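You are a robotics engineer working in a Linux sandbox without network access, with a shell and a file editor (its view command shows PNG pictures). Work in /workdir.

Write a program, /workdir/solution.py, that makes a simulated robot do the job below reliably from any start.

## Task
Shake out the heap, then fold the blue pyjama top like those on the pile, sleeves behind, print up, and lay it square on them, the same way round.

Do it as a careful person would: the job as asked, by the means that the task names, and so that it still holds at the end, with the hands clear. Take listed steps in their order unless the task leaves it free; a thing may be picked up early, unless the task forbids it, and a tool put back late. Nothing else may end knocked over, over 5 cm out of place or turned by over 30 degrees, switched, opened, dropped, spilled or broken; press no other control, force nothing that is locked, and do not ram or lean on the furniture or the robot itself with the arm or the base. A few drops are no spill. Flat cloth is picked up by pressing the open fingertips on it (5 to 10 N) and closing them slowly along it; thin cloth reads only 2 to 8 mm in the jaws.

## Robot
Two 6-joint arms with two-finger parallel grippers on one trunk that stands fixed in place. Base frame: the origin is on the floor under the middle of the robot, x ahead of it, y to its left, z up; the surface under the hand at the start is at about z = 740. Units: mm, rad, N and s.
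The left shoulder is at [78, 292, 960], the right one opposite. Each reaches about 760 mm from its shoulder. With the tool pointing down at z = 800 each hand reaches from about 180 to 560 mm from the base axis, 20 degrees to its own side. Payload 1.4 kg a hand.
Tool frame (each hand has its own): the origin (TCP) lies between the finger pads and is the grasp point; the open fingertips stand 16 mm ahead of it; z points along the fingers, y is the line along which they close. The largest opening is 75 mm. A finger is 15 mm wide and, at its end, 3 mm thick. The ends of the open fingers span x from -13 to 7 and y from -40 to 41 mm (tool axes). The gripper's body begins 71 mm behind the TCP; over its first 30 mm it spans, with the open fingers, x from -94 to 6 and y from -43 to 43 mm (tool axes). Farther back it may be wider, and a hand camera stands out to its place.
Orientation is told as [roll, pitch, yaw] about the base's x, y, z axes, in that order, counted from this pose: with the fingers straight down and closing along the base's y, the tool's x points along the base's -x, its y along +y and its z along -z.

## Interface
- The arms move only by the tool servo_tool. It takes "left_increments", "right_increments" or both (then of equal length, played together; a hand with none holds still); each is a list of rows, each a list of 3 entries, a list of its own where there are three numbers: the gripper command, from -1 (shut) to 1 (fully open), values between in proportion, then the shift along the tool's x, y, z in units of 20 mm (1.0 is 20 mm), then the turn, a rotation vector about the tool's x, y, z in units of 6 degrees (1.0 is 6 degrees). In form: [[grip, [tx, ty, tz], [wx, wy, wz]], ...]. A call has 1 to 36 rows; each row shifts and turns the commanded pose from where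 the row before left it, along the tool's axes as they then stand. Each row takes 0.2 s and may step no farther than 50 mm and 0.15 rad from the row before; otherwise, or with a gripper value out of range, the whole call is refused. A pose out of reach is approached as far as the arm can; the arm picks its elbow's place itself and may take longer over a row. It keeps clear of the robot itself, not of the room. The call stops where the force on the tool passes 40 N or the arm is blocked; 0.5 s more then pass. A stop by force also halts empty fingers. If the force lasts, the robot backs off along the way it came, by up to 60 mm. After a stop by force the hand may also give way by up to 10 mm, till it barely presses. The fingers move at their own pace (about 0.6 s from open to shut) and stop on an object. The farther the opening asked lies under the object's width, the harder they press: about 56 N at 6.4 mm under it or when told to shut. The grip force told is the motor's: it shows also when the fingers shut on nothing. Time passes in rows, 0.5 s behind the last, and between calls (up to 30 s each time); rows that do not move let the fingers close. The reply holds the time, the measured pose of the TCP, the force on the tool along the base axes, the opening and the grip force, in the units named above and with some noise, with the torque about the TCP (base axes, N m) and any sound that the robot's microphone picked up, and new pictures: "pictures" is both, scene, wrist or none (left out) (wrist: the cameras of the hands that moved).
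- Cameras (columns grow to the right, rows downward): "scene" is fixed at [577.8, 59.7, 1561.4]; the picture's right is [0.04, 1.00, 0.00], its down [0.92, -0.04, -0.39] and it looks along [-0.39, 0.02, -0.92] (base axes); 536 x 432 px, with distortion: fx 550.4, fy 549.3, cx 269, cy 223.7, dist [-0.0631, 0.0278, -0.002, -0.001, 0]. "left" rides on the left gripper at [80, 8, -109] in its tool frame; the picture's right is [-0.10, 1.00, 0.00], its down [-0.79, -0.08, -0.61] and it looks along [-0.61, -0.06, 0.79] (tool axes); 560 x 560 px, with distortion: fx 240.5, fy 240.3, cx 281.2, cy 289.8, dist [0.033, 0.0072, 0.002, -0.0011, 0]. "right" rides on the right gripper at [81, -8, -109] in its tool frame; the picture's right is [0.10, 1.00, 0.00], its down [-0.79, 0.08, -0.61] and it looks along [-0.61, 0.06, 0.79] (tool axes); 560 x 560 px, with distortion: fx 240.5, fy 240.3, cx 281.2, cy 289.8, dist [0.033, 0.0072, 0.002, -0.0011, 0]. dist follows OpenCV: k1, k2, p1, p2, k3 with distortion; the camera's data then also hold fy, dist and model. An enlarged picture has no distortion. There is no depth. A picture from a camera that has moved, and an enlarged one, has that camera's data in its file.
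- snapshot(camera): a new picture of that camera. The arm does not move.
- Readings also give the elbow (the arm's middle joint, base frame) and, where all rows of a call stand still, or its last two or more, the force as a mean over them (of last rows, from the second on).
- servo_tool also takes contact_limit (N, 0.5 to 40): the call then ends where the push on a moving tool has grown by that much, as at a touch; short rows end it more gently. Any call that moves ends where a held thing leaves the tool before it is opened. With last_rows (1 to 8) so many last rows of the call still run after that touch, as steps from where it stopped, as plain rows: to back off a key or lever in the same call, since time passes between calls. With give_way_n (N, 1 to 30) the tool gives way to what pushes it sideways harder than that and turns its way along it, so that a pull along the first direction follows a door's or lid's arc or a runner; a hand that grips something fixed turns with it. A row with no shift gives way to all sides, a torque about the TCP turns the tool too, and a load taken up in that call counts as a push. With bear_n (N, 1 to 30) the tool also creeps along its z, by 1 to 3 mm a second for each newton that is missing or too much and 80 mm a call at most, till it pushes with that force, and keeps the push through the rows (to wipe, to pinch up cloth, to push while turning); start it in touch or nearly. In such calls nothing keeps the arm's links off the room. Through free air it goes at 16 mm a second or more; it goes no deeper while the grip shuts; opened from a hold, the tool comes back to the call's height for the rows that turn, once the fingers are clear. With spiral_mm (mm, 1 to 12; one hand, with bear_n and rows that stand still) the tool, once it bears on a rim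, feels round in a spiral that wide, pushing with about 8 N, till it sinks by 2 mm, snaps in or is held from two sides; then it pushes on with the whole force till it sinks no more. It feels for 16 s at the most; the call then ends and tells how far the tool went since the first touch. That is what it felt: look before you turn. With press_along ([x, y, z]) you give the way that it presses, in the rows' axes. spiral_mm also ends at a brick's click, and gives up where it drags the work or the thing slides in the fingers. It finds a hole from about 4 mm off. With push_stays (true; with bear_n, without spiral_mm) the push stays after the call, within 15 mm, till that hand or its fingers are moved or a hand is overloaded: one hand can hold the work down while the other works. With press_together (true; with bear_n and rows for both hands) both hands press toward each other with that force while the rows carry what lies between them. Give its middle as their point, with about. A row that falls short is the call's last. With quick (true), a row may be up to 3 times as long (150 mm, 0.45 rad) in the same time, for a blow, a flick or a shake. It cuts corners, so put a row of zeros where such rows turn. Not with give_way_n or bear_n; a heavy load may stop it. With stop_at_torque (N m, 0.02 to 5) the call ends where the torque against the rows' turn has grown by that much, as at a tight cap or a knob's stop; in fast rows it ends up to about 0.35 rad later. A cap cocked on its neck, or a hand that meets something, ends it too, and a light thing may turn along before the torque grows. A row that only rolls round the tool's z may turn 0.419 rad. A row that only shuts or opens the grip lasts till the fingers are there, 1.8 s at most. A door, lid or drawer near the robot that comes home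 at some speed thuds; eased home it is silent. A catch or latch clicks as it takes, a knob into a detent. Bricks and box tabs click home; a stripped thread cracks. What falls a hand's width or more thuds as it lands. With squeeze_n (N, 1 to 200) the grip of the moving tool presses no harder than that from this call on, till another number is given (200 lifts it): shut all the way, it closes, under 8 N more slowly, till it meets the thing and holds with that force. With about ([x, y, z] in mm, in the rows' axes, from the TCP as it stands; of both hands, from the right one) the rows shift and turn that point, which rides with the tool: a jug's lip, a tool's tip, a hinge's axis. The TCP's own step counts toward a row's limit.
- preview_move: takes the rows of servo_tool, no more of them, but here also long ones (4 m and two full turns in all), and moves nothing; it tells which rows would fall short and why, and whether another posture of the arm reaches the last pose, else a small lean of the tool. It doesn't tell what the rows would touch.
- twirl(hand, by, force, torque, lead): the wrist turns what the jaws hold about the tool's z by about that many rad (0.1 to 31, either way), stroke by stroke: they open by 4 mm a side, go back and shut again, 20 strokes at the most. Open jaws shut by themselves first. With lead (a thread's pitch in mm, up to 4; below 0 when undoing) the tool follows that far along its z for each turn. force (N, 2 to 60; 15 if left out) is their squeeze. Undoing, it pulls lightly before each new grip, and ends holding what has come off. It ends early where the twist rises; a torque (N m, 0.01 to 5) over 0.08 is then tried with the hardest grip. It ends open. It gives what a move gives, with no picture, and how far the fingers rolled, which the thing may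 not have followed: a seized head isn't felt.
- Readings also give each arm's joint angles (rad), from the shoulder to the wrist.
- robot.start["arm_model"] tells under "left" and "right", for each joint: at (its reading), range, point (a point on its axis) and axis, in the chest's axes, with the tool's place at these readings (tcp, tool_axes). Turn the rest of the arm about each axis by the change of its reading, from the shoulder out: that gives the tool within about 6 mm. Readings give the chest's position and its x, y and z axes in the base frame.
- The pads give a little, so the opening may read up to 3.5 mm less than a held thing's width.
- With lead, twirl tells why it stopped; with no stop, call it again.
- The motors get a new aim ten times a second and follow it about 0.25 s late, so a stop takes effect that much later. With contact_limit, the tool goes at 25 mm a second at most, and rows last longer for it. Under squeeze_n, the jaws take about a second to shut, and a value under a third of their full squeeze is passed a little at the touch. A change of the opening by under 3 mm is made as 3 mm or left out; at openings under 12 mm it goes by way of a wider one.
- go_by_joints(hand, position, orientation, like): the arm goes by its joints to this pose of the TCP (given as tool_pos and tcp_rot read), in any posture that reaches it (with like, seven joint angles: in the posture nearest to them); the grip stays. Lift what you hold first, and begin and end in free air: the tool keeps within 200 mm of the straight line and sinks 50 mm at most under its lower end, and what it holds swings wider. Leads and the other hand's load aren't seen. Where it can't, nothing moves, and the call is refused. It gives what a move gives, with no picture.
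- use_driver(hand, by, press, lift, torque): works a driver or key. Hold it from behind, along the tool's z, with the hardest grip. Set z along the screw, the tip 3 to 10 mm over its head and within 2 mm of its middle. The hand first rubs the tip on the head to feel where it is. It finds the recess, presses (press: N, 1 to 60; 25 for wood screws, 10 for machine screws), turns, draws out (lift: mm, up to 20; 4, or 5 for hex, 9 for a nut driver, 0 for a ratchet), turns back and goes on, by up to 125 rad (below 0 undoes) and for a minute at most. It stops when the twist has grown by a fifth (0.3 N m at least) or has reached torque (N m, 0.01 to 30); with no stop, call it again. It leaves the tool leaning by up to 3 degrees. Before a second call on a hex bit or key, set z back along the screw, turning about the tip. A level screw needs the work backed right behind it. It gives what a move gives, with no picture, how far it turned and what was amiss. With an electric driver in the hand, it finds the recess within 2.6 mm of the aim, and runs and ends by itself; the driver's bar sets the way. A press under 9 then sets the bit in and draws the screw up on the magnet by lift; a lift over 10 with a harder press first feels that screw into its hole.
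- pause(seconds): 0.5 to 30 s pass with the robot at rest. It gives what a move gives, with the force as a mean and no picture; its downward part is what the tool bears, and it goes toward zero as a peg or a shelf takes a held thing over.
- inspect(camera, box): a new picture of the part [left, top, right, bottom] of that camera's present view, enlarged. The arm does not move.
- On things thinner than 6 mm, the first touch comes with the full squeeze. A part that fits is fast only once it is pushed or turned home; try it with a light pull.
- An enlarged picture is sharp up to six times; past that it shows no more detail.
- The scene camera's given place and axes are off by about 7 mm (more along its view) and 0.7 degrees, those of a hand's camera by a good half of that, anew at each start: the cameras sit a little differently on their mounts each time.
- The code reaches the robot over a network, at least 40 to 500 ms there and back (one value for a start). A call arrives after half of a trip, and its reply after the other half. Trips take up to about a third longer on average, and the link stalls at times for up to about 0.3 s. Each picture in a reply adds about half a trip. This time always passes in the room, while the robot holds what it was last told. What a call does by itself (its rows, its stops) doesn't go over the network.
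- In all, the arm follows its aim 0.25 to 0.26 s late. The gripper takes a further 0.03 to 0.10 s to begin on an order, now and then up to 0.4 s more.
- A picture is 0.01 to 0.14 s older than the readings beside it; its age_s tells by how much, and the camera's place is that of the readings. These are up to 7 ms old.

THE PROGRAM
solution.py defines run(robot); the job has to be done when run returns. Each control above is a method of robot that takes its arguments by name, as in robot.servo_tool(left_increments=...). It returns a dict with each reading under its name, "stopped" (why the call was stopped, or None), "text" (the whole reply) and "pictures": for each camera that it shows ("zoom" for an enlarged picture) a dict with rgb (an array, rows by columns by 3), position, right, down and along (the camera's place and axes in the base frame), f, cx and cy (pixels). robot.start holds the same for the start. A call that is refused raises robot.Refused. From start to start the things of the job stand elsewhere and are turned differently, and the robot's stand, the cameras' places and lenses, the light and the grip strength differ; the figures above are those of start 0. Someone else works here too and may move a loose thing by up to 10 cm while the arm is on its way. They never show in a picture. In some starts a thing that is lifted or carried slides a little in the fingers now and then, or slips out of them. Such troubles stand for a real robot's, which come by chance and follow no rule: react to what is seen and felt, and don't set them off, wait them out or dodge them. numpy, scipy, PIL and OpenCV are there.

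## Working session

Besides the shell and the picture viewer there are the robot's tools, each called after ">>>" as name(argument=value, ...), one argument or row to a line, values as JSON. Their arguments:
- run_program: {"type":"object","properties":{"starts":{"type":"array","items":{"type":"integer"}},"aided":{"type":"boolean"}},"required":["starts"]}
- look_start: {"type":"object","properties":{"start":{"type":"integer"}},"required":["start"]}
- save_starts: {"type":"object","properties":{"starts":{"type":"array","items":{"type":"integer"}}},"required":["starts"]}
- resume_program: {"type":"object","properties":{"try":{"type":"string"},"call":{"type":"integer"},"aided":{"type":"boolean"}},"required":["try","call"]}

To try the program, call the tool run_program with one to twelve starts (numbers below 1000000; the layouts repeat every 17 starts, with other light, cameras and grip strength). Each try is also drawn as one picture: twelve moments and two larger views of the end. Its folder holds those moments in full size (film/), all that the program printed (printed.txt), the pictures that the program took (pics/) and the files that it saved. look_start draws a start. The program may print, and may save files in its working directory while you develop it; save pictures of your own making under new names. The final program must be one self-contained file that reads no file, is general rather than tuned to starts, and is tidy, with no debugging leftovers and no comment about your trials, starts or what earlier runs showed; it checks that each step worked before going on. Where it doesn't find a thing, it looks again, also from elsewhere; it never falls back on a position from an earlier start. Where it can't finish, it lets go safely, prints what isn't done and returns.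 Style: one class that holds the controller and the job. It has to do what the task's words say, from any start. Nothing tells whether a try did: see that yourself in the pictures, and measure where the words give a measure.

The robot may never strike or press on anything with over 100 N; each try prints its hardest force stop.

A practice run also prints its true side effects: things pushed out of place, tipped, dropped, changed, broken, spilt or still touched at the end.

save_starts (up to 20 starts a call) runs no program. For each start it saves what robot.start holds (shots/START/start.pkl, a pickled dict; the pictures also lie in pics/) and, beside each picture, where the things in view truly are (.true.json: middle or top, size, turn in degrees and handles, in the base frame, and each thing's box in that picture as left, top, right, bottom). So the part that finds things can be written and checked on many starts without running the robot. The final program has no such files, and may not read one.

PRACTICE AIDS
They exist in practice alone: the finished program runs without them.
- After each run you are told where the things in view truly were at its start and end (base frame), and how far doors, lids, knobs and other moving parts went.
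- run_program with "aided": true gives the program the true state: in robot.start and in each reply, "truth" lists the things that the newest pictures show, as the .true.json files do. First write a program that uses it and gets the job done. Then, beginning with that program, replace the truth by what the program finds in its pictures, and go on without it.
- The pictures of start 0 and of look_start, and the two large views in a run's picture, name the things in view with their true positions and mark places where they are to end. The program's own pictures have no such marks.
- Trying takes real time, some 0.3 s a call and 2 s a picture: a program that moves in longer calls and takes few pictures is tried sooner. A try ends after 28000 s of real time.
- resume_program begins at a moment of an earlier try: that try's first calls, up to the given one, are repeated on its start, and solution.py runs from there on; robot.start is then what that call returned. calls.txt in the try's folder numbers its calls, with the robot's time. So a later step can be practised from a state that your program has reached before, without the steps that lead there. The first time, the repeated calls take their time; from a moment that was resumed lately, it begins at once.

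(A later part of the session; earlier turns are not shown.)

```bash
cd /workdir && cat dev/g_pile.py dev/h_job.py
```

```text
    # ------------------------------------------------------------------ pile

    def draw_pile(self, pile, goal):
        """Presses the right hand's open fingertips on the pile and slides it round the arm's base toward a frame."""
        base = ARM_BASE["right"][:2]
        first, last = pile.origin - base, goal.origin - base
        swing = wrap(bearing(last) - bearing(first))
        grip = pile.st(pile.origin - np.clip(np.linalg.norm(first) - 520, 0, 85) * unit(bearing(first)))
        twist = swing + np.clip(wrap(goal.heading - pile.heading - swing), -125, 125) * (0.6 if np.linalg.norm(first) > 650 else 1)
        way = []
        for share in np.linspace(0, 1, int(np.linalg.norm(last - first) / 70 + abs(twist) / 40) + 2):
            radius = np.linalg.norm(first) * (1 - share) + np.linalg.norm(last) * share
            radius += max(370 - radius, 0) * np.sin(np.pi * share)
            frame = Frame(base + radius * unit(bearing(first) + swing * share), pile.heading + twist * share)
            heading = bearing(first) + (swing - twist) * (0.1 if np.linalg.norm(first) > 650 else 0.3) + twist * share
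            cost, poses = self.arranged({"right": at_height(frame.xy(*grip), PILE_Z)}, {"right": attitude(heading, 0)},
                                        {"right": way[-1][1] if way else attitude(heading, 20)}, twist=3, level=0.02)
            if np.isinf(cost):
                break
            way.append(poses["right"])
        if len(way) < 2:
            raise Unfinished("the pile is out of reach")
        self.opening["right"] = 75.0
        if not self.travel({"right": raised(way[0], 50)}):
            return
        self.move({"right": raised(way[0], 5)}, step=25, settle=1)
        lag = np.clip(self.pose("right")[0][2] - way[0][0][2] - 5, -8, 8)
        self.move({"right": raised(way[0], -36 - lag)}, step=15, settle=1)
        start, sunk = self.pose("right")[0], self.aim("right")[0][2] - way[0][0][2]
        if self.move({"right": [raised(pose, sunk) for pose in way[1:]]}, step=22, settle=1):
            short = (way[-1][0] - way[0][0]) - (self.pose("right")[0] - start)
            self.move({"right": (self.aim("right")[0] + at_height(short, 0), way[-1][1])}, step=22, settle=1)
        position, rotation = self.pose("right")
        self.move({"right": [(at_height(position, self.aim("right")[0][2]), rotation), (position + UP * 70, rotation)]}, step=30)

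    def fetch_pile(self):
        """Slides the pile to where both hands reach it, and gives its frame."""
        pile = self.see_pile(self.pile)
        for _ in range(4):
            self.pile = pile
            if np.linalg.norm(pile.origin - self.pile_at.origin) < 40 and abs(wrap(pile.heading - self.pile_at.heading)) < 21:
                return pile
            self.draw_pile(pile, self.pile_at)
            pile = self.see_pile(self.pile_at)
        raise Unfinished("the pile does not come within reach of both hands")

    def pushes(self, states, kinds):
        """For piles (x, y, heading) and pushes on a side (offsets along it, slants, lengths): the piles after them,
        the fingertips' first and last places, the mean bearings into the side, and whether the arm can do them.
        """
        side, offset, slant, length = (part.ravel() for part in np.meshgrid(np.arange(4), *kinds))
        normal = states[0, 2] + 90 * side
        arm = (PILE_HALF[side % 2] + 2)[:, None] * unit(normal) + (offset * PILE_HALF[1 - side % 2])[:, None] * unit(normal + 90)
        lever, first = np.linalg.norm(arm, axis=1), states[:, None, :2] - arm
        last = first + length[:, None] * unit(normal + slant)
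        # The fingertips stick to the side, and the pile swings out ahead of them against the table's friction.
        before = np.radians(wrap(bearing(arm) - normal - slant))
        after = 2 * np.arctan(np.tan(before / 2) * np.exp(length * lever / (PILE_GYRATION ** 2 + lever ** 2)))
        turned = np.degrees(after - before)
        middle = last + lever[:, None] * unit(normal + slant + np.degrees(after))
        fits = (np.abs(slant - turned) < 36) & (np.abs(turned) < 40)
        fits = fits & (self.on_table(middle) > np.minimum(75, self.on_table(states[:, None, :2]) + 1))
        for point in (first - 40 * unit(normal), last):
            radial = point - ARM_BASE["right"][:2]
            radius = np.linalg.norm(radial, axis=2)
            outward = (radial * unit(normal)).sum(axis=2) / radius
            fits &= (radius < np.minimum(588 + 135 * outward, 650)) & (radius > 220 + 30 * outward)
            fits &= (off_platform(point - 30 * unit(normal)) > 12) & (self.on_table(point) > 10)
            for back in (0, 120):
                fits &= self.off_walls(point - back * unit(normal) + 45 * radial / radius[..., None]) > 55
        return np.dstack([middle, states[:, 2:] + turned]), first, last, normal + turned / 2, fits

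    def misplacement(self, states):
        """How bad it is to leave piles (x, y, heading) as they lie, in pushes."""
        off = np.linalg.norm(states[..., :2] - self.home.origin, axis=-1)
        return np.minimum((off / 14) ** 2 + (wrap(states[..., 2] - self.home.heading) / 8) ** 2, 60)

    def push_costs(self, near):
        """A function that tells for piles (x, y, heading) near one about how many pushes it takes to bring them home."""
        home = np.array([*self.home.origin, self.home.heading])
        here = np.array([*near[:2], home[2] + wrap(near[2] - home[2])])
        cell, border = np.array([20.0, 20.0, 7.5]), np.array([8, 8, 5])
        low = np.floor(np.minimum(here - home, 0) / cell) - border
        shape = (np.ceil(np.maximum(here - home, 0) / cell) + border - low + 1).astype(int)
        states = home + (np.moveaxis(np.indices(shape), 0, -1) + low) * cell

        def indices(states):
            return np.moveaxis(np.dstack([states[..., :2] - home[:2], wrap(states[..., 2] - home[2])]) / cell - low, -1, 0)

        targets = []
        for layer in states.transpose(2, 0, 1, 3):
            outcomes, *_, fits = self.pushes(layer.reshape(-1, 3), ([-0.65, -0.35, 0, 0.35, 0.65], [-18, 0, 18], [40, 90, 160]))
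            targets.append(np.ravel_multi_index(indices(outcomes).round().astype(int), shape, mode="clip").astype(np.int32) * fits)
        staying = costs = self.misplacement(states)
        for _ in range(12):
            likely = ndimage.gaussian_filter(costs, 0.5, mode="constant", cval=60.0)
            moving = np.stack([likely.ravel()[layer].min(axis=1) for layer in targets], axis=1).reshape(shape)
            costs = np.minimum(staying, 1 + moving)
        return lambda states: np.minimum(self.misplacement(states) + 0.5,
                                         ndimage.map_coordinates(likely, indices(states), order=1, cval=60.0))

    def push_way(self, first, last, normal):
        """Poses for a push with the shut fingers, whose front stands nearly upright, or None."""
        poses, count = [], int(np.linalg.norm(last - first) / 32) + 2
        spin = azimuth("right", first) - normal
        for point in [first - 40 * unit(normal), first - 20 * unit(normal), *np.linspace(first, last, count)]:
            wish = attitude(normal, PUSH_LEAN + (FINGER_SLANTS @ unit(spin)).max(), spin)
            cost, found = self.arranged({"right": at_height(point, PUSH_Z)}, {"right": wish},
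                                        {"right": poses[-1][1] if poses else wish}, twist=30, lean=8, rises=(0,) if poses else (0, 90))
            pose = found["right"]
            edges = np.c_[np.tan(np.radians(FINGER_SLANTS)), np.ones(4)] @ pose[1].T
            centres = spheres("right", pose, joints_for("right", pose))[:, :2]
            if (np.isinf(cost) or (edges[:, :2] @ unit(normal) / edges[:, 2]).max() > 0.06
                    or (self.off_walls(centres) - SPHERE_RADIUS).min() < -12):
                return None
            poses.append(pose)
            spin = bearing(pose[1][:, 1]) - 90 - normal
        return poses

    def push_pile(self, way):
        """Moves the shut fingertips along a way just over the table, each joint led by what its friction holds back."""
        self.opening["right"] = 0.0
        above = raised(way[0], 90)
        done = self.travel({"right": above})
        lead, lag, before, heights = np.zeros(6), np.zeros(3), joints_for("right", above), []
        for pose in [raised(way[0], 8)] + way[1:] + way[-1:]:
            joints = joints_for("right", pose)
            lead = np.clip(lead + 6 * (joints - before), -JOINT_LAG, JOINT_LAG)
            position, rotation = pose_for("right", joints + lead - JOINT_SAG)
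            done = done and self.play(self.rows_through({"right": [(position - lag, rotation)]}, PUSH_STEP))
            off = self.pose("right")[0] - pose[0]
            lag, before = np.clip(lag + off * (0.4, 0.4, 0.7 if off[2] < 0 else PUSH_GAIN), -14, (14, 14, 8)), joints
            heights.append(round(off[2]))
        self.note("heights", heights)
        self.last_push = [tips_of(way[0]), tips_of(way[2]), tips_of(way[-1]), tips_of(self.pose("right")), way[-1][1]]
        position, rotation = self.pose("right")
        self.move({"right": [(position + (way[0][0] - way[2][0]) * 0.6 + UP * rise, rotation) for rise in (15, 100)]}, step=30)
        self.opening["right"] = 75.0

    def next_push(self, pile, futile):
        """The best push for the pile, as the hand's way and the frame that it leads to; None if none is worth it.

        futile lists the places where pushes began that led nowhere.
        """
        state = np.array([[*pile.origin, pile.heading]])
        staying = self.misplacement(state)[0]
        outcomes, firsts, lasts, normals, fits = self.pushes(
            state, (np.linspace(-0.65, 0.65, 11), np.linspace(-20, 20, 9), [20, 30] * int(staying < 15) + [40, 60, 90, 125, 160]))
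        for point in futile:
            fits &= np.linalg.norm(firsts - point, axis=2) > 45
        values = np.where(fits, 1 + self.pushes_home(outcomes), np.inf)[0]
        best = values.reshape(44, -1).argmin(axis=1) + np.arange(0, len(values), len(values) // 44)
        for index in best[np.argsort(values[best])]:
            way = values[index] < staying and self.push_way(firsts[0, index], lasts[0, index], normals[index])
            if way:
                return way, Frame(outcomes[0, index], outcomes[0, index, 2])
        return None

    def return_pile(self, covered):
        """Pushes the pile back to where it lay."""
        self.pile, futile = self.see_pile(self.pile, covered), []
        for _ in range(20):
            self.note("pile at", self.pile.origin, round(self.pile.heading), "off", self.home.st(self.pile.origin), round(wrap(self.pile.heading - self.home.heading)))
            push = self.next_push(self.pile, futile)
            if push is None:
                break
            self.note("push to", push[1].origin, round(push[1].heading))
            self.push_pile(push[0])
            before, self.pile = self.pile, self.see_pile(push[1], covered)
            moved = np.linalg.norm(self.pile.origin - before.origin) + 2 * abs(wrap(self.pile.heading - before.heading))
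            futile = futile + [tips_of(push[0][2])[:2]] if moved < 12 else []
        off, turned = np.linalg.norm(self.pile.origin - self.home.origin), abs(wrap(self.pile.heading - self.home.heading))
        if off > 40 or turned > 24:
            raise Unfinished("the pile is %d mm and %d degrees from where it lay" % (off, turned))

    # ------------------------------------------------------------------- job

    def see_top(self, guess, s, z):
        """The top's outline from above a guessed frame's place s, and its own frame if its print shows (at height z)."""
        outline = self.find_top(self.look(guess.xy(s, 0)), (TABLE_Z + 2 + z) / 2)
        frames = [frame for frame in (self.print_frame(view, guess, z) for view in self.views) if frame]
        if not frames:
            return outline, None
        heading = bearing(sum(unit(frame.heading) for frame in frames))
        return outline, Frame(np.mean([frame.xy(*MOON) for frame in frames], axis=0), heading).moved(*-MOON)

    def far_ends(self, outline):
        """The two points of an outline that lie farthest apart, the left one first."""
        hull = cv2.convexHull(self.cells_of(outline).astype(np.float32))[:, 0]
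        apart = np.linalg.norm(hull[:, None] - hull, axis=2)
        ends = hull[list(np.unravel_index(apart.argmax(), apart.shape))].astype(float)
        return ends[np.argsort(-self.spread_at.st(ends)[:, 1])]

    def cuff_grasps(self, outline):
        """Grasps at the outline's far ends; an end that its hand cannot reach is first drawn closer by the other."""
        for _ in range(3):
            ends = self.far_ends(outline)
            axis = bearing(ends[0] - ends[1])
            points = {hand: at_height(Frame(end, axis).xy(*inset), TABLE_Z + 3) for hand, end, inset in zip(HANDS, ends, CUFF_INSETS)}
            grasps = self.grasps_at(points, {hand: axis + CUFF_CLOSING for hand in HANDS}, 20)
            if grasps:
                return grasps, outline
            far, near = sorted(HANDS, key=lambda hand: -np.linalg.norm((points[hand] - ARM_BASE[hand])[:2]))
            self.park(far)
            self.pinch(self.grasps_at({near: points[far]}, {near: axis + CUFF_CLOSING}, 30), outline, 30, hover=120)
            goal = points[far][:2] + 110 * unit(bearing(self.spread_at.xy(470, 130 if far == "left" else -130) - points[far][:2]))
            self.carry(self.ways_through([({near: points[far] + UP * 25}, 15), ({near: at_height(goal, TABLE_Z + 14)}, 15)], twist=40), step=25)
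            self.let_go([near], rise=110)
            outline = self.find_top(self.look(ends.mean(axis=0)))
        raise Setback("the top cannot be reached as it lies")

    def shake_out(self, outline):
        """Lifts the top by its cuffs, stretches and shakes it, and lays it on its front with the hem far and free."""
        self.pinch(*self.cuff_grasps(outline), CUFF_OPENING, hover=120, force=6)
        frame, spins = self.spread_at, (0, CUFF_SPIN)
        self.carry({hand: raised(self.aim(hand), 120) for hand in HANDS})
        self.carry(self.pair(frame, [(450, 260, 30)], 350, 15, spins), by_joints=True)
        for width in (420, 460, 500):
            self.carry(self.pair(frame, [(440, 350, 35)], width, 15, spins), settle=1)
            if width - self.hands_apart() > 22:
                break
        width = min(width, self.hands_apart() + 10)
        self.shake(80, 2)
        self.carry(self.pair(frame, CUFF_LAY[:1], width, 15, spins), step=35, settle=2)
        self.carry(self.pair(frame, CUFF_LAY[1:], width, 15, spins), step=38)
        self.let_go(opening=30)
        return self.find_top(self.look(frame.xy(450, 0)))

    def spread(self, outline):
        """Lifts the top by the corners of its hem and lays it flat on its back; gives its outline and frame."""
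        frame = self.spread_at
        cells = frame.st(self.cells_of(outline))
        cells = cells[cells[:, 0] > cells[:, 0].max() - 110]
        corners = np.array([cells[np.argmax(cells @ (1, 0.8 * side))] for side in (1, -1)])
        hem = Frame(frame.xy(*corners.mean(axis=0)), frame.heading + bearing(corners[0] - corners[1]) - 90)
        width = np.linalg.norm(corners[0] - corners[1])
        self.note("hem", corners.tolist(), width)
        if not 270 < width < 340:
            raise Setback("the hem does not lie free")
        points = self.abreast(hem, [(-HEM_INSET[0], 2, 0)], width - 2 * HEM_INSET[1])[0][0]
        self.pinch(self.grasps_at(points, {hand: hem.heading + HEM_CLOSING for hand in HANDS}, 25), outline, HEM_OPENING, force=6)
        width = self.hands_apart() + HEM_TAUT
        self.carry(self.ways_through(self.abreast(frame, [(560, 150, 30), (460, 400, 45)], width - 20), heading=frame.heading, twist=25))
        self.carry(self.ways_through(self.abreast(frame, [(460, 480, 55)], width), heading=frame.heading, twist=25), settle=1)
        self.note("hem width", round(width), round(self.hands_apart()))
        self.shake(80, 2)
        self.lay(self.ways_through(self.abreast(frame, HEM_LAY, width), heading=frame.heading, twist=25), 4)
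        outline, top = self.see_top(frame.moved(HEM_LAY[0][0], 0, 180), 200, TABLE_Z + 6)
        if top is None:
            raise Setback("the print does not show")
        return outline, top

    def lay(self, ways, rest):
        """Carries the top to the start of ways, lets it come to rest, lays it along them and lets go."""
        self.carry({hand: way[0] for hand, way in ways.items()}, step=35, settle=rest)
        self.carry({hand: way[1:] for hand, way in ways.items()}, step=30, settle=1)
        self.let_go()

    def halve(self, outline, top):
        """Lifts the flat top by its sides at half its length, and lays it down with the lower half behind."""
        cells = top.st(self.cells_of(outline))
        sides = np.array([np.percentile(cells[np.abs(cells[:, 0] - s) < 6, 1], (0, 100)) for s in (250, 280, 310)]).mean(axis=0)
        middle = top.moved(HALF_LENGTH, sides.mean(), 180 + MID_SKEW)
        self.note("FLAT", round(top.heading), "s", cells[:, 0].min().round(), cells[:, 0].max().round(), "sides", sides)
        points = self.abreast(middle, [(0, 2, 0)], np.ptp(sides) - 2 * MID_INSET)[0][0]
        self.pinch(self.grasps_at(points, {hand: middle.heading for hand in HANDS}, 25), outline, MID_OPENING,
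                   mark=(top, TABLE_Z + 6, top.heading))
        width = self.hands_apart() + MID_TAUT
        self.carry(self.ways_through(self.abreast(middle, [(0, 100, 15), (0, 200, 25), (0, 290, 30)], width), twist=25), step=40)
        self.shake(40, 1)
        self.note("mid width", round(np.ptp(sides) - 2 * MID_INSET), round(width), round(self.hands_apart()))
        self.lay(self.ways_through(self.abreast(self.halve_at, HALF_LAY, width), wrap(self.halve_at.heading - middle.heading), twist=25), 3)

    def see_half(self):
        """The halved top's outline, its frame, its print's frame and its length from the collar to the fold."""
        guess = self.halve_at.moved(228, 0, 180)
        outline, printed = self.see_top(guess, 120, TABLE_Z + 14)
        if printed is None:
            raise Setback("the print does not show")
        cells, across = printed.st(self.cells_of(outline)), np.arange(-90, 91, 10)
        slope, length = np.polyfit(across, [cells[np.abs(cells[:, 1] - t) < 5, 0].max(initial=0) for t in across], 1)
        top = printed.moved(*MOON, -np.degrees(np.arctan(slope)) / 2).moved(*-MOON)
        cells = top.st(self.cells_of(outline))
        self.note("HALF L", round(length), "skew", round(np.degrees(np.arctan(slope)), 1), "packet", cells.min(axis=0).round(), cells.max(axis=0).round())
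        return outline, top, printed, length

    def pile_offsets(self, pile):
        """How far across the pile each hand finds it from where the right one saw it."""
        self.park("right")
        off = pile.st(self.see_pile(pile, hand="left").origin)
        self.note("left offset", off)
        return {"left": at_height(np.clip(off[1], -20, 20) * OFFSET_GAIN * unit(pile.heading + 90), 0), "right": np.zeros(3)}

    def fold_onto_pile(self, pile, offsets):
        """Lifts the halved top along one side's fold, so that this sleeve hangs behind, and lays it on the pile over the other."""
        outline, top, printed, length = self.see_half()
        cells = top.st(self.cells_of(outline))
        # The pinch at the shoulder has to catch the hem below it too.
        ends = {"right": np.clip(2 * length - 416, 26, 50) + SHOULDER_INSET,
                "left": cells[np.abs(cells[:, 1] - SIDE_FOLD) < 6, 0].max() - FOLD_INSET}
        points = {hand: at_height(top.xy(ends[hand], SIDE_FOLD), TABLE_Z + 3) for hand in HANDS}
        self.pinch(self.grasps_at(points, {hand: top.heading + 90 for hand in HANDS}), outline, LINE_OPENING, spread=30,
                   mark=(printed, TABLE_Z + 14, top.heading + 90))
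        middle, width = (ends["left"] + ends["right"]) / 2, self.hands_apart() + LINE_TAUT
        line = top.moved(middle, SIDE_FOLD, -90)
        self.carry(self.ways_through(self.abreast(line, [(5, 60, 10), (30, 200, 20), (40, 340, 30)], width), twist=25), step=40)
        across = pile.moved(length / 2 - middle + LAY_FORWARD, 0, 90)
        self.carry(self.ways_through(self.abreast(across, [(-90, 345, 30)], width, PILE_Z), wrap(across.heading - line.heading), twist=25), settle=2)
        self.note("line width", ends, round(width), round(self.hands_apart()))
        stations = [({hand: point + offsets[hand] for hand, point in points.items()}, tilt)
                    for points, tilt in self.abreast(across, PILE_LAY, width, PILE_Z)]
        self.carry(self.ways_through(stations, heading=across.heading, twist=25), step=25, settle=1)
        self.jaws(HANDS, 25)
        self.move({hand: backed(self.aim(hand), 30) for hand in HANDS}, step=20)
        self.move(self.ways_through([({hand: tips_of(self.aim(hand)) + at_height(30 * unit(across.heading + side * 90), 70)
                                       for hand, side in zip(HANDS, (1, -1))}, 10)], twist=40), step=30)

    def inspect_result(self, pile):
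        """How far the folded top's edges (fold, collar, and both sides) lie outside those of the pile."""
        self.park("left")
        view, grid = self.look_down(pile.origin), pile.grid((-220, 220), (-220, 220))
        self.views = [view]
        cells = grid.cells((self.patches([view], grid, (PILE_Z + 6, PILE_Z + 20), "top") + [np.ones(grid.shape, bool)])[0])
        self.note("RESULT", cells.min(axis=0), cells.max(axis=0), "area", len(cells) * 4)

    def work(self):
        outline = self.survey()
        self.plan_layout()
        self.halve(*self.spread(self.shake_out(outline)))
        self.park("left")
        pile = self.fetch_pile()
        self.fold_onto_pile(pile, self.pile_offsets(pile))
        self.inspect_result(pile)
        self.return_pile(True)
        self.park("right")
```

```bash
cd /workdir && cat dev/z_dev.py dev/exp13.py dev/mk.sh dev/st.py dev/fake.py; cat tmp/laymap.py
```

```text
import os, time, pickle
np.set_printoptions(precision=1, suppress=True, linewidth=200, legacy='1.25')
KNOWN = ['t', 'chest position', 'chest axes', 'stops so far'] + [h + '_' + k for h in HANDS for k in ('tool_pos', 'tcp_rot', 'ft_force', 'moment', 'finger_gap', 'gripper_force', 'joint angles', 'elbow', 'mean force')]
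class Dev(TopFolder):
    def __init__(s, robot):
        s.logf = open('log.txt', 'w'); s.t0 = time.time(); s.nd = 0; s.seen = {}; s.track = []
        s.N = int(os.getcwd().split('start')[-1].split('_')[0])
        super().__init__(robot)
    def log(s, *a):
        s.logf.write(' '.join(str(x) for x in a) + '\n'); s.logf.flush()
    note = log
    def play(s, paths, **kw):
        ok = super().play(paths, **kw); L = s.reply
        for t in L.get('truth', []): s.seen[next((k for k in ('blue', 'orange', 'green') if k in t['name']), 'x')] = t
        if len(next(iter(paths.values()))) <= 36:
            s.log('t %.1f real %d' % (L['t'], time.time() - s.t0), [l for l in L['text'].split('\n') if l.split(':')[0] not in KNOWN and 'joints allow' not in l] or '',
              *['| %s %s e%s F%s g%s' % (h[0], np.round(p[-1][0]).astype(int), np.round(s.pose(h)[0] - p[-1][0]).astype(int), np.round(L[h+'_ft_force']).astype(int), L[h+'_finger_gap']) for h, p in paths.items()])
        return ok
    def dump(s, name, views, F, **extra):
        s.nd += 1; views = [dict({k: x for k, x in v.items() if k != 'masks'}, rgb=v['rgb'].astype(np.float16)) for v in views]
        state = {k: (('F', v.origin, v.heading) if isinstance(v, Frame) else v) for k, v in s.__dict__.items() if k not in ('robot', 'logf', 'reply', 'views', 'down', 'pushes_home')}
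        pickle.dump(dict(state=state, views=views, truth=dict(s.seen), frame=(F.origin, F.heading), **extra), open('%02d_%s.pkl' % (s.nd, name), 'wb'))
    def true(s, key='orange'):
        t = s.seen.get(key); return t and Frame(t['centre'], t['yaw'] + 90)
    def shake_out(s, *a):
        r = super().shake_out(*a); s.dump('flap', s.views, s.spread_at); return r
    def see_top(s, guess, at, z):
        O, F = super().see_top(guess, at, z); s.dump('flat' if at > 150 else 'hem', s.views, F or guess); t = s.seen.get('blue')
        if t and F: s.log('TRUE neck', F.st(np.array(t['neck'])).round(), 'own', F.st(np.array(t['own_corners'])).round().astype(int).tolist(), 'top', t['top_z'])
        return O, F
    def look_down(s, *a, **k):
        s.down = super().look_down(*a, **k); return s.down
    def see_pile(s, near, covered=False, hand='right'):
        try: Q = super().see_pile(near, covered, hand)
        except Unfinished: s.dump('pile', [s.down] if hasattr(s, 'down') else [], near.moved(114.5, 0, 180)); raise
        T, G = s.true(), s.true('green'); s.dump('push' if covered else 'pile', [s.down], (T or Q).moved(114.5, 0, 180))
        if T and G: s.log('PILE', hand, 'true', T.origin, T.heading, 'seen', T.st(Q.origin), round(wrap(Q.heading - T.heading)), 'green', T.st(G.origin), G.heading - T.heading)
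        if covered: s.score('score')
        if T and G: s.track.append((getattr(s, 'last_push', None), np.r_[T.origin, T.heading], np.r_[G.origin, G.heading], np.r_[Q.origin, Q.heading])); s.last_push = None; pickle.dump(s.track, open('track.pkl', 'wb'))
        return Q
    def score(s, tag):
        t, Q = s.seen.get('blue'), s.true()
        if t and Q: s.log(tag, 'corners', Q.st(np.array(t['corners'])).round().astype(int).tolist(), 'neck', Q.st(np.array(t['neck'])).round(), 'top', t['top_z'], 'own', Q.st(np.array(t['own_corners'])).round().astype(int).tolist())
    def inspect_result(s, pile):
        r = super().inspect_result(pile); s.dump('end', s.views, pile.moved(114.5, 0, 180)); s.score('SCORE'); return r
    def plan_layout(s):
        super().plan_layout(); s.log('LAYOUT', *[(F.origin.round(), round(F.heading)) for F in (s.home, s.spread_at.moved(500, 0), s.halve_at.moved(114, 0), s.pile_at)], [int(t[1]) for t in s.table])
def run(robot):
    s = Exp(robot); V = VAR.get(s.N, {}); s.log(s.N, V); globals().update(V)
    try: s.work()
    except Exception as e:
        import traceback; s.log('EXC', repr(e)[:200], [(f.name, f.lineno) for f in traceback.extract_tb(e.__traceback__)])
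class Exp(Dev): pass
X = dict(HEM_INSET=(18, 20), HEM_CLOSING=0, HEM_OPENING=32)
DRAG = dict(HALF_LAY=[(335, 245, 50), (305, 205, 45), (180, 140, 35), (60, 55, 25), (10, 12, 20)])
VAR = {0: {}, 1: X, 2: DRAG, 3: dict(X, **DRAG), 4: {}, 5: DRAG, 7: dict(X, **DRAG), 8: X, 10: DRAG, 12: X, 13: dict(X, **DRAG), 16: {}}
#!/bin/bash
cd /workdir; cat dev/[a-y]_*.py dev/z_dev.py dev/$1.py > solution.py; python3 -c "import ast;ast.parse(open('solution.py').read())"
exec(open('/workdir/dev/off.py').read())
# usage: st.py run 'starts|*' 'name[:i],...' [res] [cols]   (i = index among the dumps of that name)
run=sys.argv[1]; starts=sys.argv[2].split(',') if sys.argv[2]!='*' else sorted([d.split('start')[1] for d in glob.glob(f'runs/{run}_start*')],key=lambda k:int(k.split('_')[0])); names=sys.argv[3].split(','); res=float(sys.argv[4]) if len(sys.argv)>4 else 2
ims=[]
for k in starts:
    for n in names:
        n,_,i=n.partition(':'); fs=sorted(glob.glob(f'runs/{run}_start{k}/[0-9]*_{n}.pkl'))
        if i: fs=fs[int(i):][:1]
        if not fs: ims.append(np.zeros((10,10,3),np.uint8)); continue
        for f in fs:
            s,d=revive(f); F=Frame(*d['frame']); sr,tr,z,k_=((-70,300),(-185,185),785 if n=='pile' else 800,.711) if n in('end','pile','push') else ((200,720),(-260,260),744,1) if n=='flap' else ((-146,374),(-260,260),750,1) if n=='hem' else ((-50,470),(-260,260),744,1)
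            g=Frame(F.origin,F.heading,sr,tr,res*k_); P=g.points(z); acc=0; W=0
            for v in d['views']:
                u,w=s.project(v,P); ok=cv2.remap(s.colours(v)['clear'].astype(np.uint8),u,w,cv2.INTER_NEAREST)*1e9/np.linalg.norm(P-v['position'],axis=-1)**3; ok=(ok/10)**16+1e-60*(u>0)
                acc=acc+cv2.remap(v['rgb'],u,w,cv2.INTER_CUBIC)*ok[...,None]; W=W+ok
            im=((acc/np.maximum(W,1e-90)[...,None]).clip(0,2)**0.8*235).clip(0,255).astype(np.uint8)
            c=lambda a,b:(int((b-tr[0])/g.cell),int((a-sr[0])/g.cell))
            if n in('end','pile','push'): cv2.rectangle(im,c(0,-95),c(229,95),(255,60,60),1)
            ims.append(label(im[::-1,::-1],f'{k} {os.path.basename(f)[:-4]}'))
save('tmp/a.png',grid(ims,int(sys.argv[5]) if len(sys.argv)>5 else 6))
"""dry run of solution.py against a kinematic stand-in with recorded pictures (catches crashes only)"""
import sys, os, pickle, numpy as np
from scipy.spatial.transform import Rotation as Rot
N=int(sys.argv[1]); d=f'/workdir/tmp/dry_start{N}'; os.makedirs(d,exist_ok=True); os.chdir(d)
G={}; exec(compile(open('/workdir/solution.py').read(),'solution.py','exec'),G)
import cv2
st=pickle.load(open(f'/workdir/shots/{N%17}/start.pkl','rb')); R0=np.diag([-1.,1,-1])
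class Fake:
    class Refused(Exception): pass
    def __init__(s):
        s.start=st; s.p={h:(np.array(st[h+'_tool_pos']),Rot.from_euler('xyz',st[h+'_tcp_rot']).as_matrix()@R0) for h in ('left','right')}; s.t=0; s.g=dict(left=75,right=75)
    def rep(s,cams=()):
        r=dict(st,text='',stopped=None,t=s.t,pictures={c:st['pictures'][c] for c in cams},truth=[])
        for h,(p,R) in s.p.items(): r[h+'_tool_pos']=p.tolist(); r[h+'_tcp_rot']=Rot.from_matrix(R@R0).as_euler('xyz').tolist(); r[h+'_finger_gap']=max(3,s.g[h])
        return r
    def servo_tool(s,pictures=None,quick=False,**k):
        for h in s.p:
            rows=k.get(h+'_increments')
            if not rows: continue
            assert len(rows)<=36; p,R=s.p[h]
            for g,t,w in rows:
                assert np.linalg.norm(t)*20<=(150 if quick else 50) and np.linalg.norm(w)*np.radians(6)<=(.45 if quick else .15),(t,w)
                p=p+R@np.array(t)*20; R=R@Rot.from_rotvec(np.array(w)*np.radians(6)).as_matrix(); s.g[h]=(g+1)*37.5
                q=G['joints_for'](h,(p,R))
                if q is None or (q<G['JOINT_MIN']).any() or (q>G['JOINT_MAX']).any(): print('ROW OUT',s.t,h,p.round(),None if q is None else q.round(2))
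            s.p[h]=p,R; n=len(rows)
        s.t+=n*.2+.5
        return s.rep(dict(both=('scene','left','right'),wrist=('left','right'),scene=('scene',)).get(pictures,()))
    def snapshot(s,camera): return s.rep([camera])

LY=pickle.load(open('/workdir/tmp/layouts.pkl','rb'))[N%17]; Frame=G['Frame']; E=G['Exp']; W=dict(pile=Frame(LY['home'],LY['home'][2]))
def shape(F,f):
    g=Frame(F.xy(200,0),0,(-500,500),(-500,500)); a,b=F.st(g.points(0)).transpose(2,0,1); return g,f(a,b),744,'top'
shirt=lambda a,b:((a>np.maximum(0.53*(abs(b)-53),0))&(a<410)&(abs(b)<153))|((a>90)&(a<180)&(abs(b)<220))
def survey(s):
    s.table=LY['table']; s.home=s.pile=W['pile']; s.room_yaw=0; s.look_down(s.home.origin); g=Frame(LY['heap'].mean(0),0); m=np.zeros(g.shape,np.uint8)
    cv2.fillConvexPoly(m,cv2.convexHull(((g.st(LY['heap'])+400)/2)[:,::-1].astype(np.int32)),1); W['heap']=m; W['g']=g; return g,m>0,744,'top'
def find_top(s,views,z=0):
    import inspect; s.views=views
    if inspect.stack()[1].function=='cuff_grasps':
        g=W['g']; p=G['tips_of'](W['drop']); cv2.line(W['heap'],(200,200),tuple(((g.st(p)+400)/2)[::-1].astype(int).tolist()),1,12); return g,W['heap']>0,744,'top'
    return shape(s.spread_at,lambda a,b:(a>350)&(a<630)&(abs(b)<152))
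def see_top(s,guess,at,z): s.views=s.look(guess.xy(at,0)); return shape(guess,shirt if at>150 else lambda a,b:shirt(a,b)&(a<226)),guess
def see_pile(s,near,covered=False,hand='right'): s.look_down(near.origin,hand); return W['pile']
def wrapm(name,after):
    old=getattr(E,name)
    def f(s,*a,**k): r=old(s,*a,**k); after(s,r,*a); return r
    setattr(E,name,f)
wrapm('draw_pile',lambda s,r,p,goal:W.update(pile=goal)); wrapm('next_push',lambda s,r,*a:r and W.update(pile=r[1])); wrapm('let_go',lambda s,r,*a:W.update(drop=s.aim('left')))
E.survey=survey; E.find_top=find_top; E.see_top=see_top; E.see_pile=see_pile; E.print_frame=lambda s,v,g,*a:g; E.locate=lambda s,v:v; E.find_lines=lambda s,v:v; E.outline_shift=lambda s,*a:(np.zeros(2),1.); E.dump=lambda *a,**k:None
op=E.play; GAP=[999,0]
def play(s,paths,**k):
    g=s.least_gap(paths)
    if g<GAP[0]: GAP[:]=g,f.t
    return op(s,paths,**k)
E.play=play
f=Fake(); G['run'](f); L=open('log.txt').read().split('\n'); print(N,'t',round(f.t),'gap',np.round(GAP),'pushes',sum(l.startswith('push to') for l in L),[l for l in L if l.startswith('EXC')])
exec(open('/workdir/dev/off.py').read())
LY=pickle.load(open('tmp/layouts.pkl','rb')); ims=[]
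for k in eval(sys.argv[1]):
    s,d=revive(f'tmp/sv{k}.pkl'); s.table=LY[k]['table']; h=LY[k]['home']; s.home=Frame(h,h[2]); s.plan_layout()
    box=(-300,1000,-1100,600); res=3; im=mosaic(s,d['views'],box,res).copy(); P=plane(box,res,740)
    im[np.abs(s.on_table(P[...,:2]))<3]=(255,0,0); im[np.abs(off_platform(P[...,:2]))<2]=(0,0,0)
    for hnd in HANDS: im[np.abs(np.linalg.norm(P[...,:2]-ARM_BASE[hnd][:2],axis=2)-640)<1.5]=(120,120,120)
    def poly(F,pts,c): cv2.polylines(im,[np.array([px(F.xy(*p),box,res) for p in pts])],True,c,1)
    shirt=[(0,53),(50,155),(110,230),(180,200),(175,155),(430,155)]; shirt=shirt+[(a,-b) for a,b in shirt[::-1]]
    poly(s.spread_at.moved(HEM_LAY[-1][0]+420,0,180),shirt,(0,0,255)); poly(s.halve_at.moved(228,0,180),[(min(a,220),b) for a,b in shirt],(0,160,160)); poly(s.spread_at,[(345,250),(345,-250),(630,-155),(630,155)],(160,0,160))
    for F in (s.home,s.pile_at): poly(F,[(114,94),(130,0),(114,-94),(-114,-94),(-114,94)],(200,100,0))
    ims.append(label(im,str(k)))
save('tmp/a.png',grid(ims,3))
```

```bash
cd /workdir && export OMP_NUM_THREADS=1 && cat dev/off.py && python3 dev/st.py 028 '0,3,4,8,10,13' 'flap,flat,hem,end,push:-1' 1.6 5 && ls runs/028_start0
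```

```text
import sys, glob, pickle, time, os; sys.path.insert(0,'/workdir/dev')
from vis import grid, label, save
src=''.join(open(f).read() for f in sorted(glob.glob('/workdir/dev/[a-y]_*.py'))); exec(compile(src,'core','exec'))
np.set_printoptions(precision=1, suppress=True, linewidth=200)
def revive(path):
    d=pickle.load(open(glob.glob(path)[0],'rb')); s=TopFolder.__new__(TopFolder); s.seat_error={h:np.zeros(3) for h in HANDS}; s.__dict__.update({k:Frame(*v[1:]) if isinstance(v,tuple) and v[:1]==('F',) else v for k,v in d['state'].items()}); s.note=lambda *a:None
    for v in d['views']: v['rgb']=v['rgb'].astype(np.float32)
    return s,d
def plane(box,res,z):
    X,Y=np.meshgrid(np.arange(box[1],box[0],-res),np.arange(box[3],box[2],-res),indexing='ij'); return np.stack([X,Y,np.full(X.shape,z)],-1).astype(float)
def mosaic(s,views,box,res,z=740):
    P=plane(box,res,z); acc=np.zeros(P.shape); W=np.zeros(P.shape[:2])
    for v in views:
        u,w=s.project(v,P); im=cv2.remap(v['rgb'],u,w,cv2.INTER_LINEAR)*190
        ok=cv2.erode(((v['rgb'].max(-1)>0.36)|(v['rgb'].max(-1)>1.5*v['rgb'].min(-1)+0.02)).astype(np.uint8),np.ones((5,5)))
        ok=cv2.remap(ok,u,w,cv2.INTER_NEAREST)*1e9/np.linalg.norm(P-v['position'],axis=-1)**3
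        acc+=im*ok[...,None]; W+=ok
    return (acc/np.maximum(W,1e-6)[...,None]).clip(0,255).astype(np.uint8)

def u8(v): return (v['rgb']*190).clip(0,255).astype(np.uint8)
def top(s,v,box,res,z=742): return cv2.remap(u8(v),*s.project(v,plane(box,res,z)),cv2.INTER_LINEAR)
def px(p,box,res): return (int(round((box[3]-p[1])/res)),int(round((box[1]-p[0])/res)))
01_pile.pkl
02_flap.pkl
03_flat.pkl
04_pile.pkl
05_pile.pkl
06_pile.pkl
07_hem.pkl
08_end.pkl
09_push.pkl
10_push.pkl
11_push.pkl
12_push.pkl
13_push.pkl
14_push.pkl
calls.txt
film
film.png
log.txt
pics
printed.txt
solution.py
track.pkl
```

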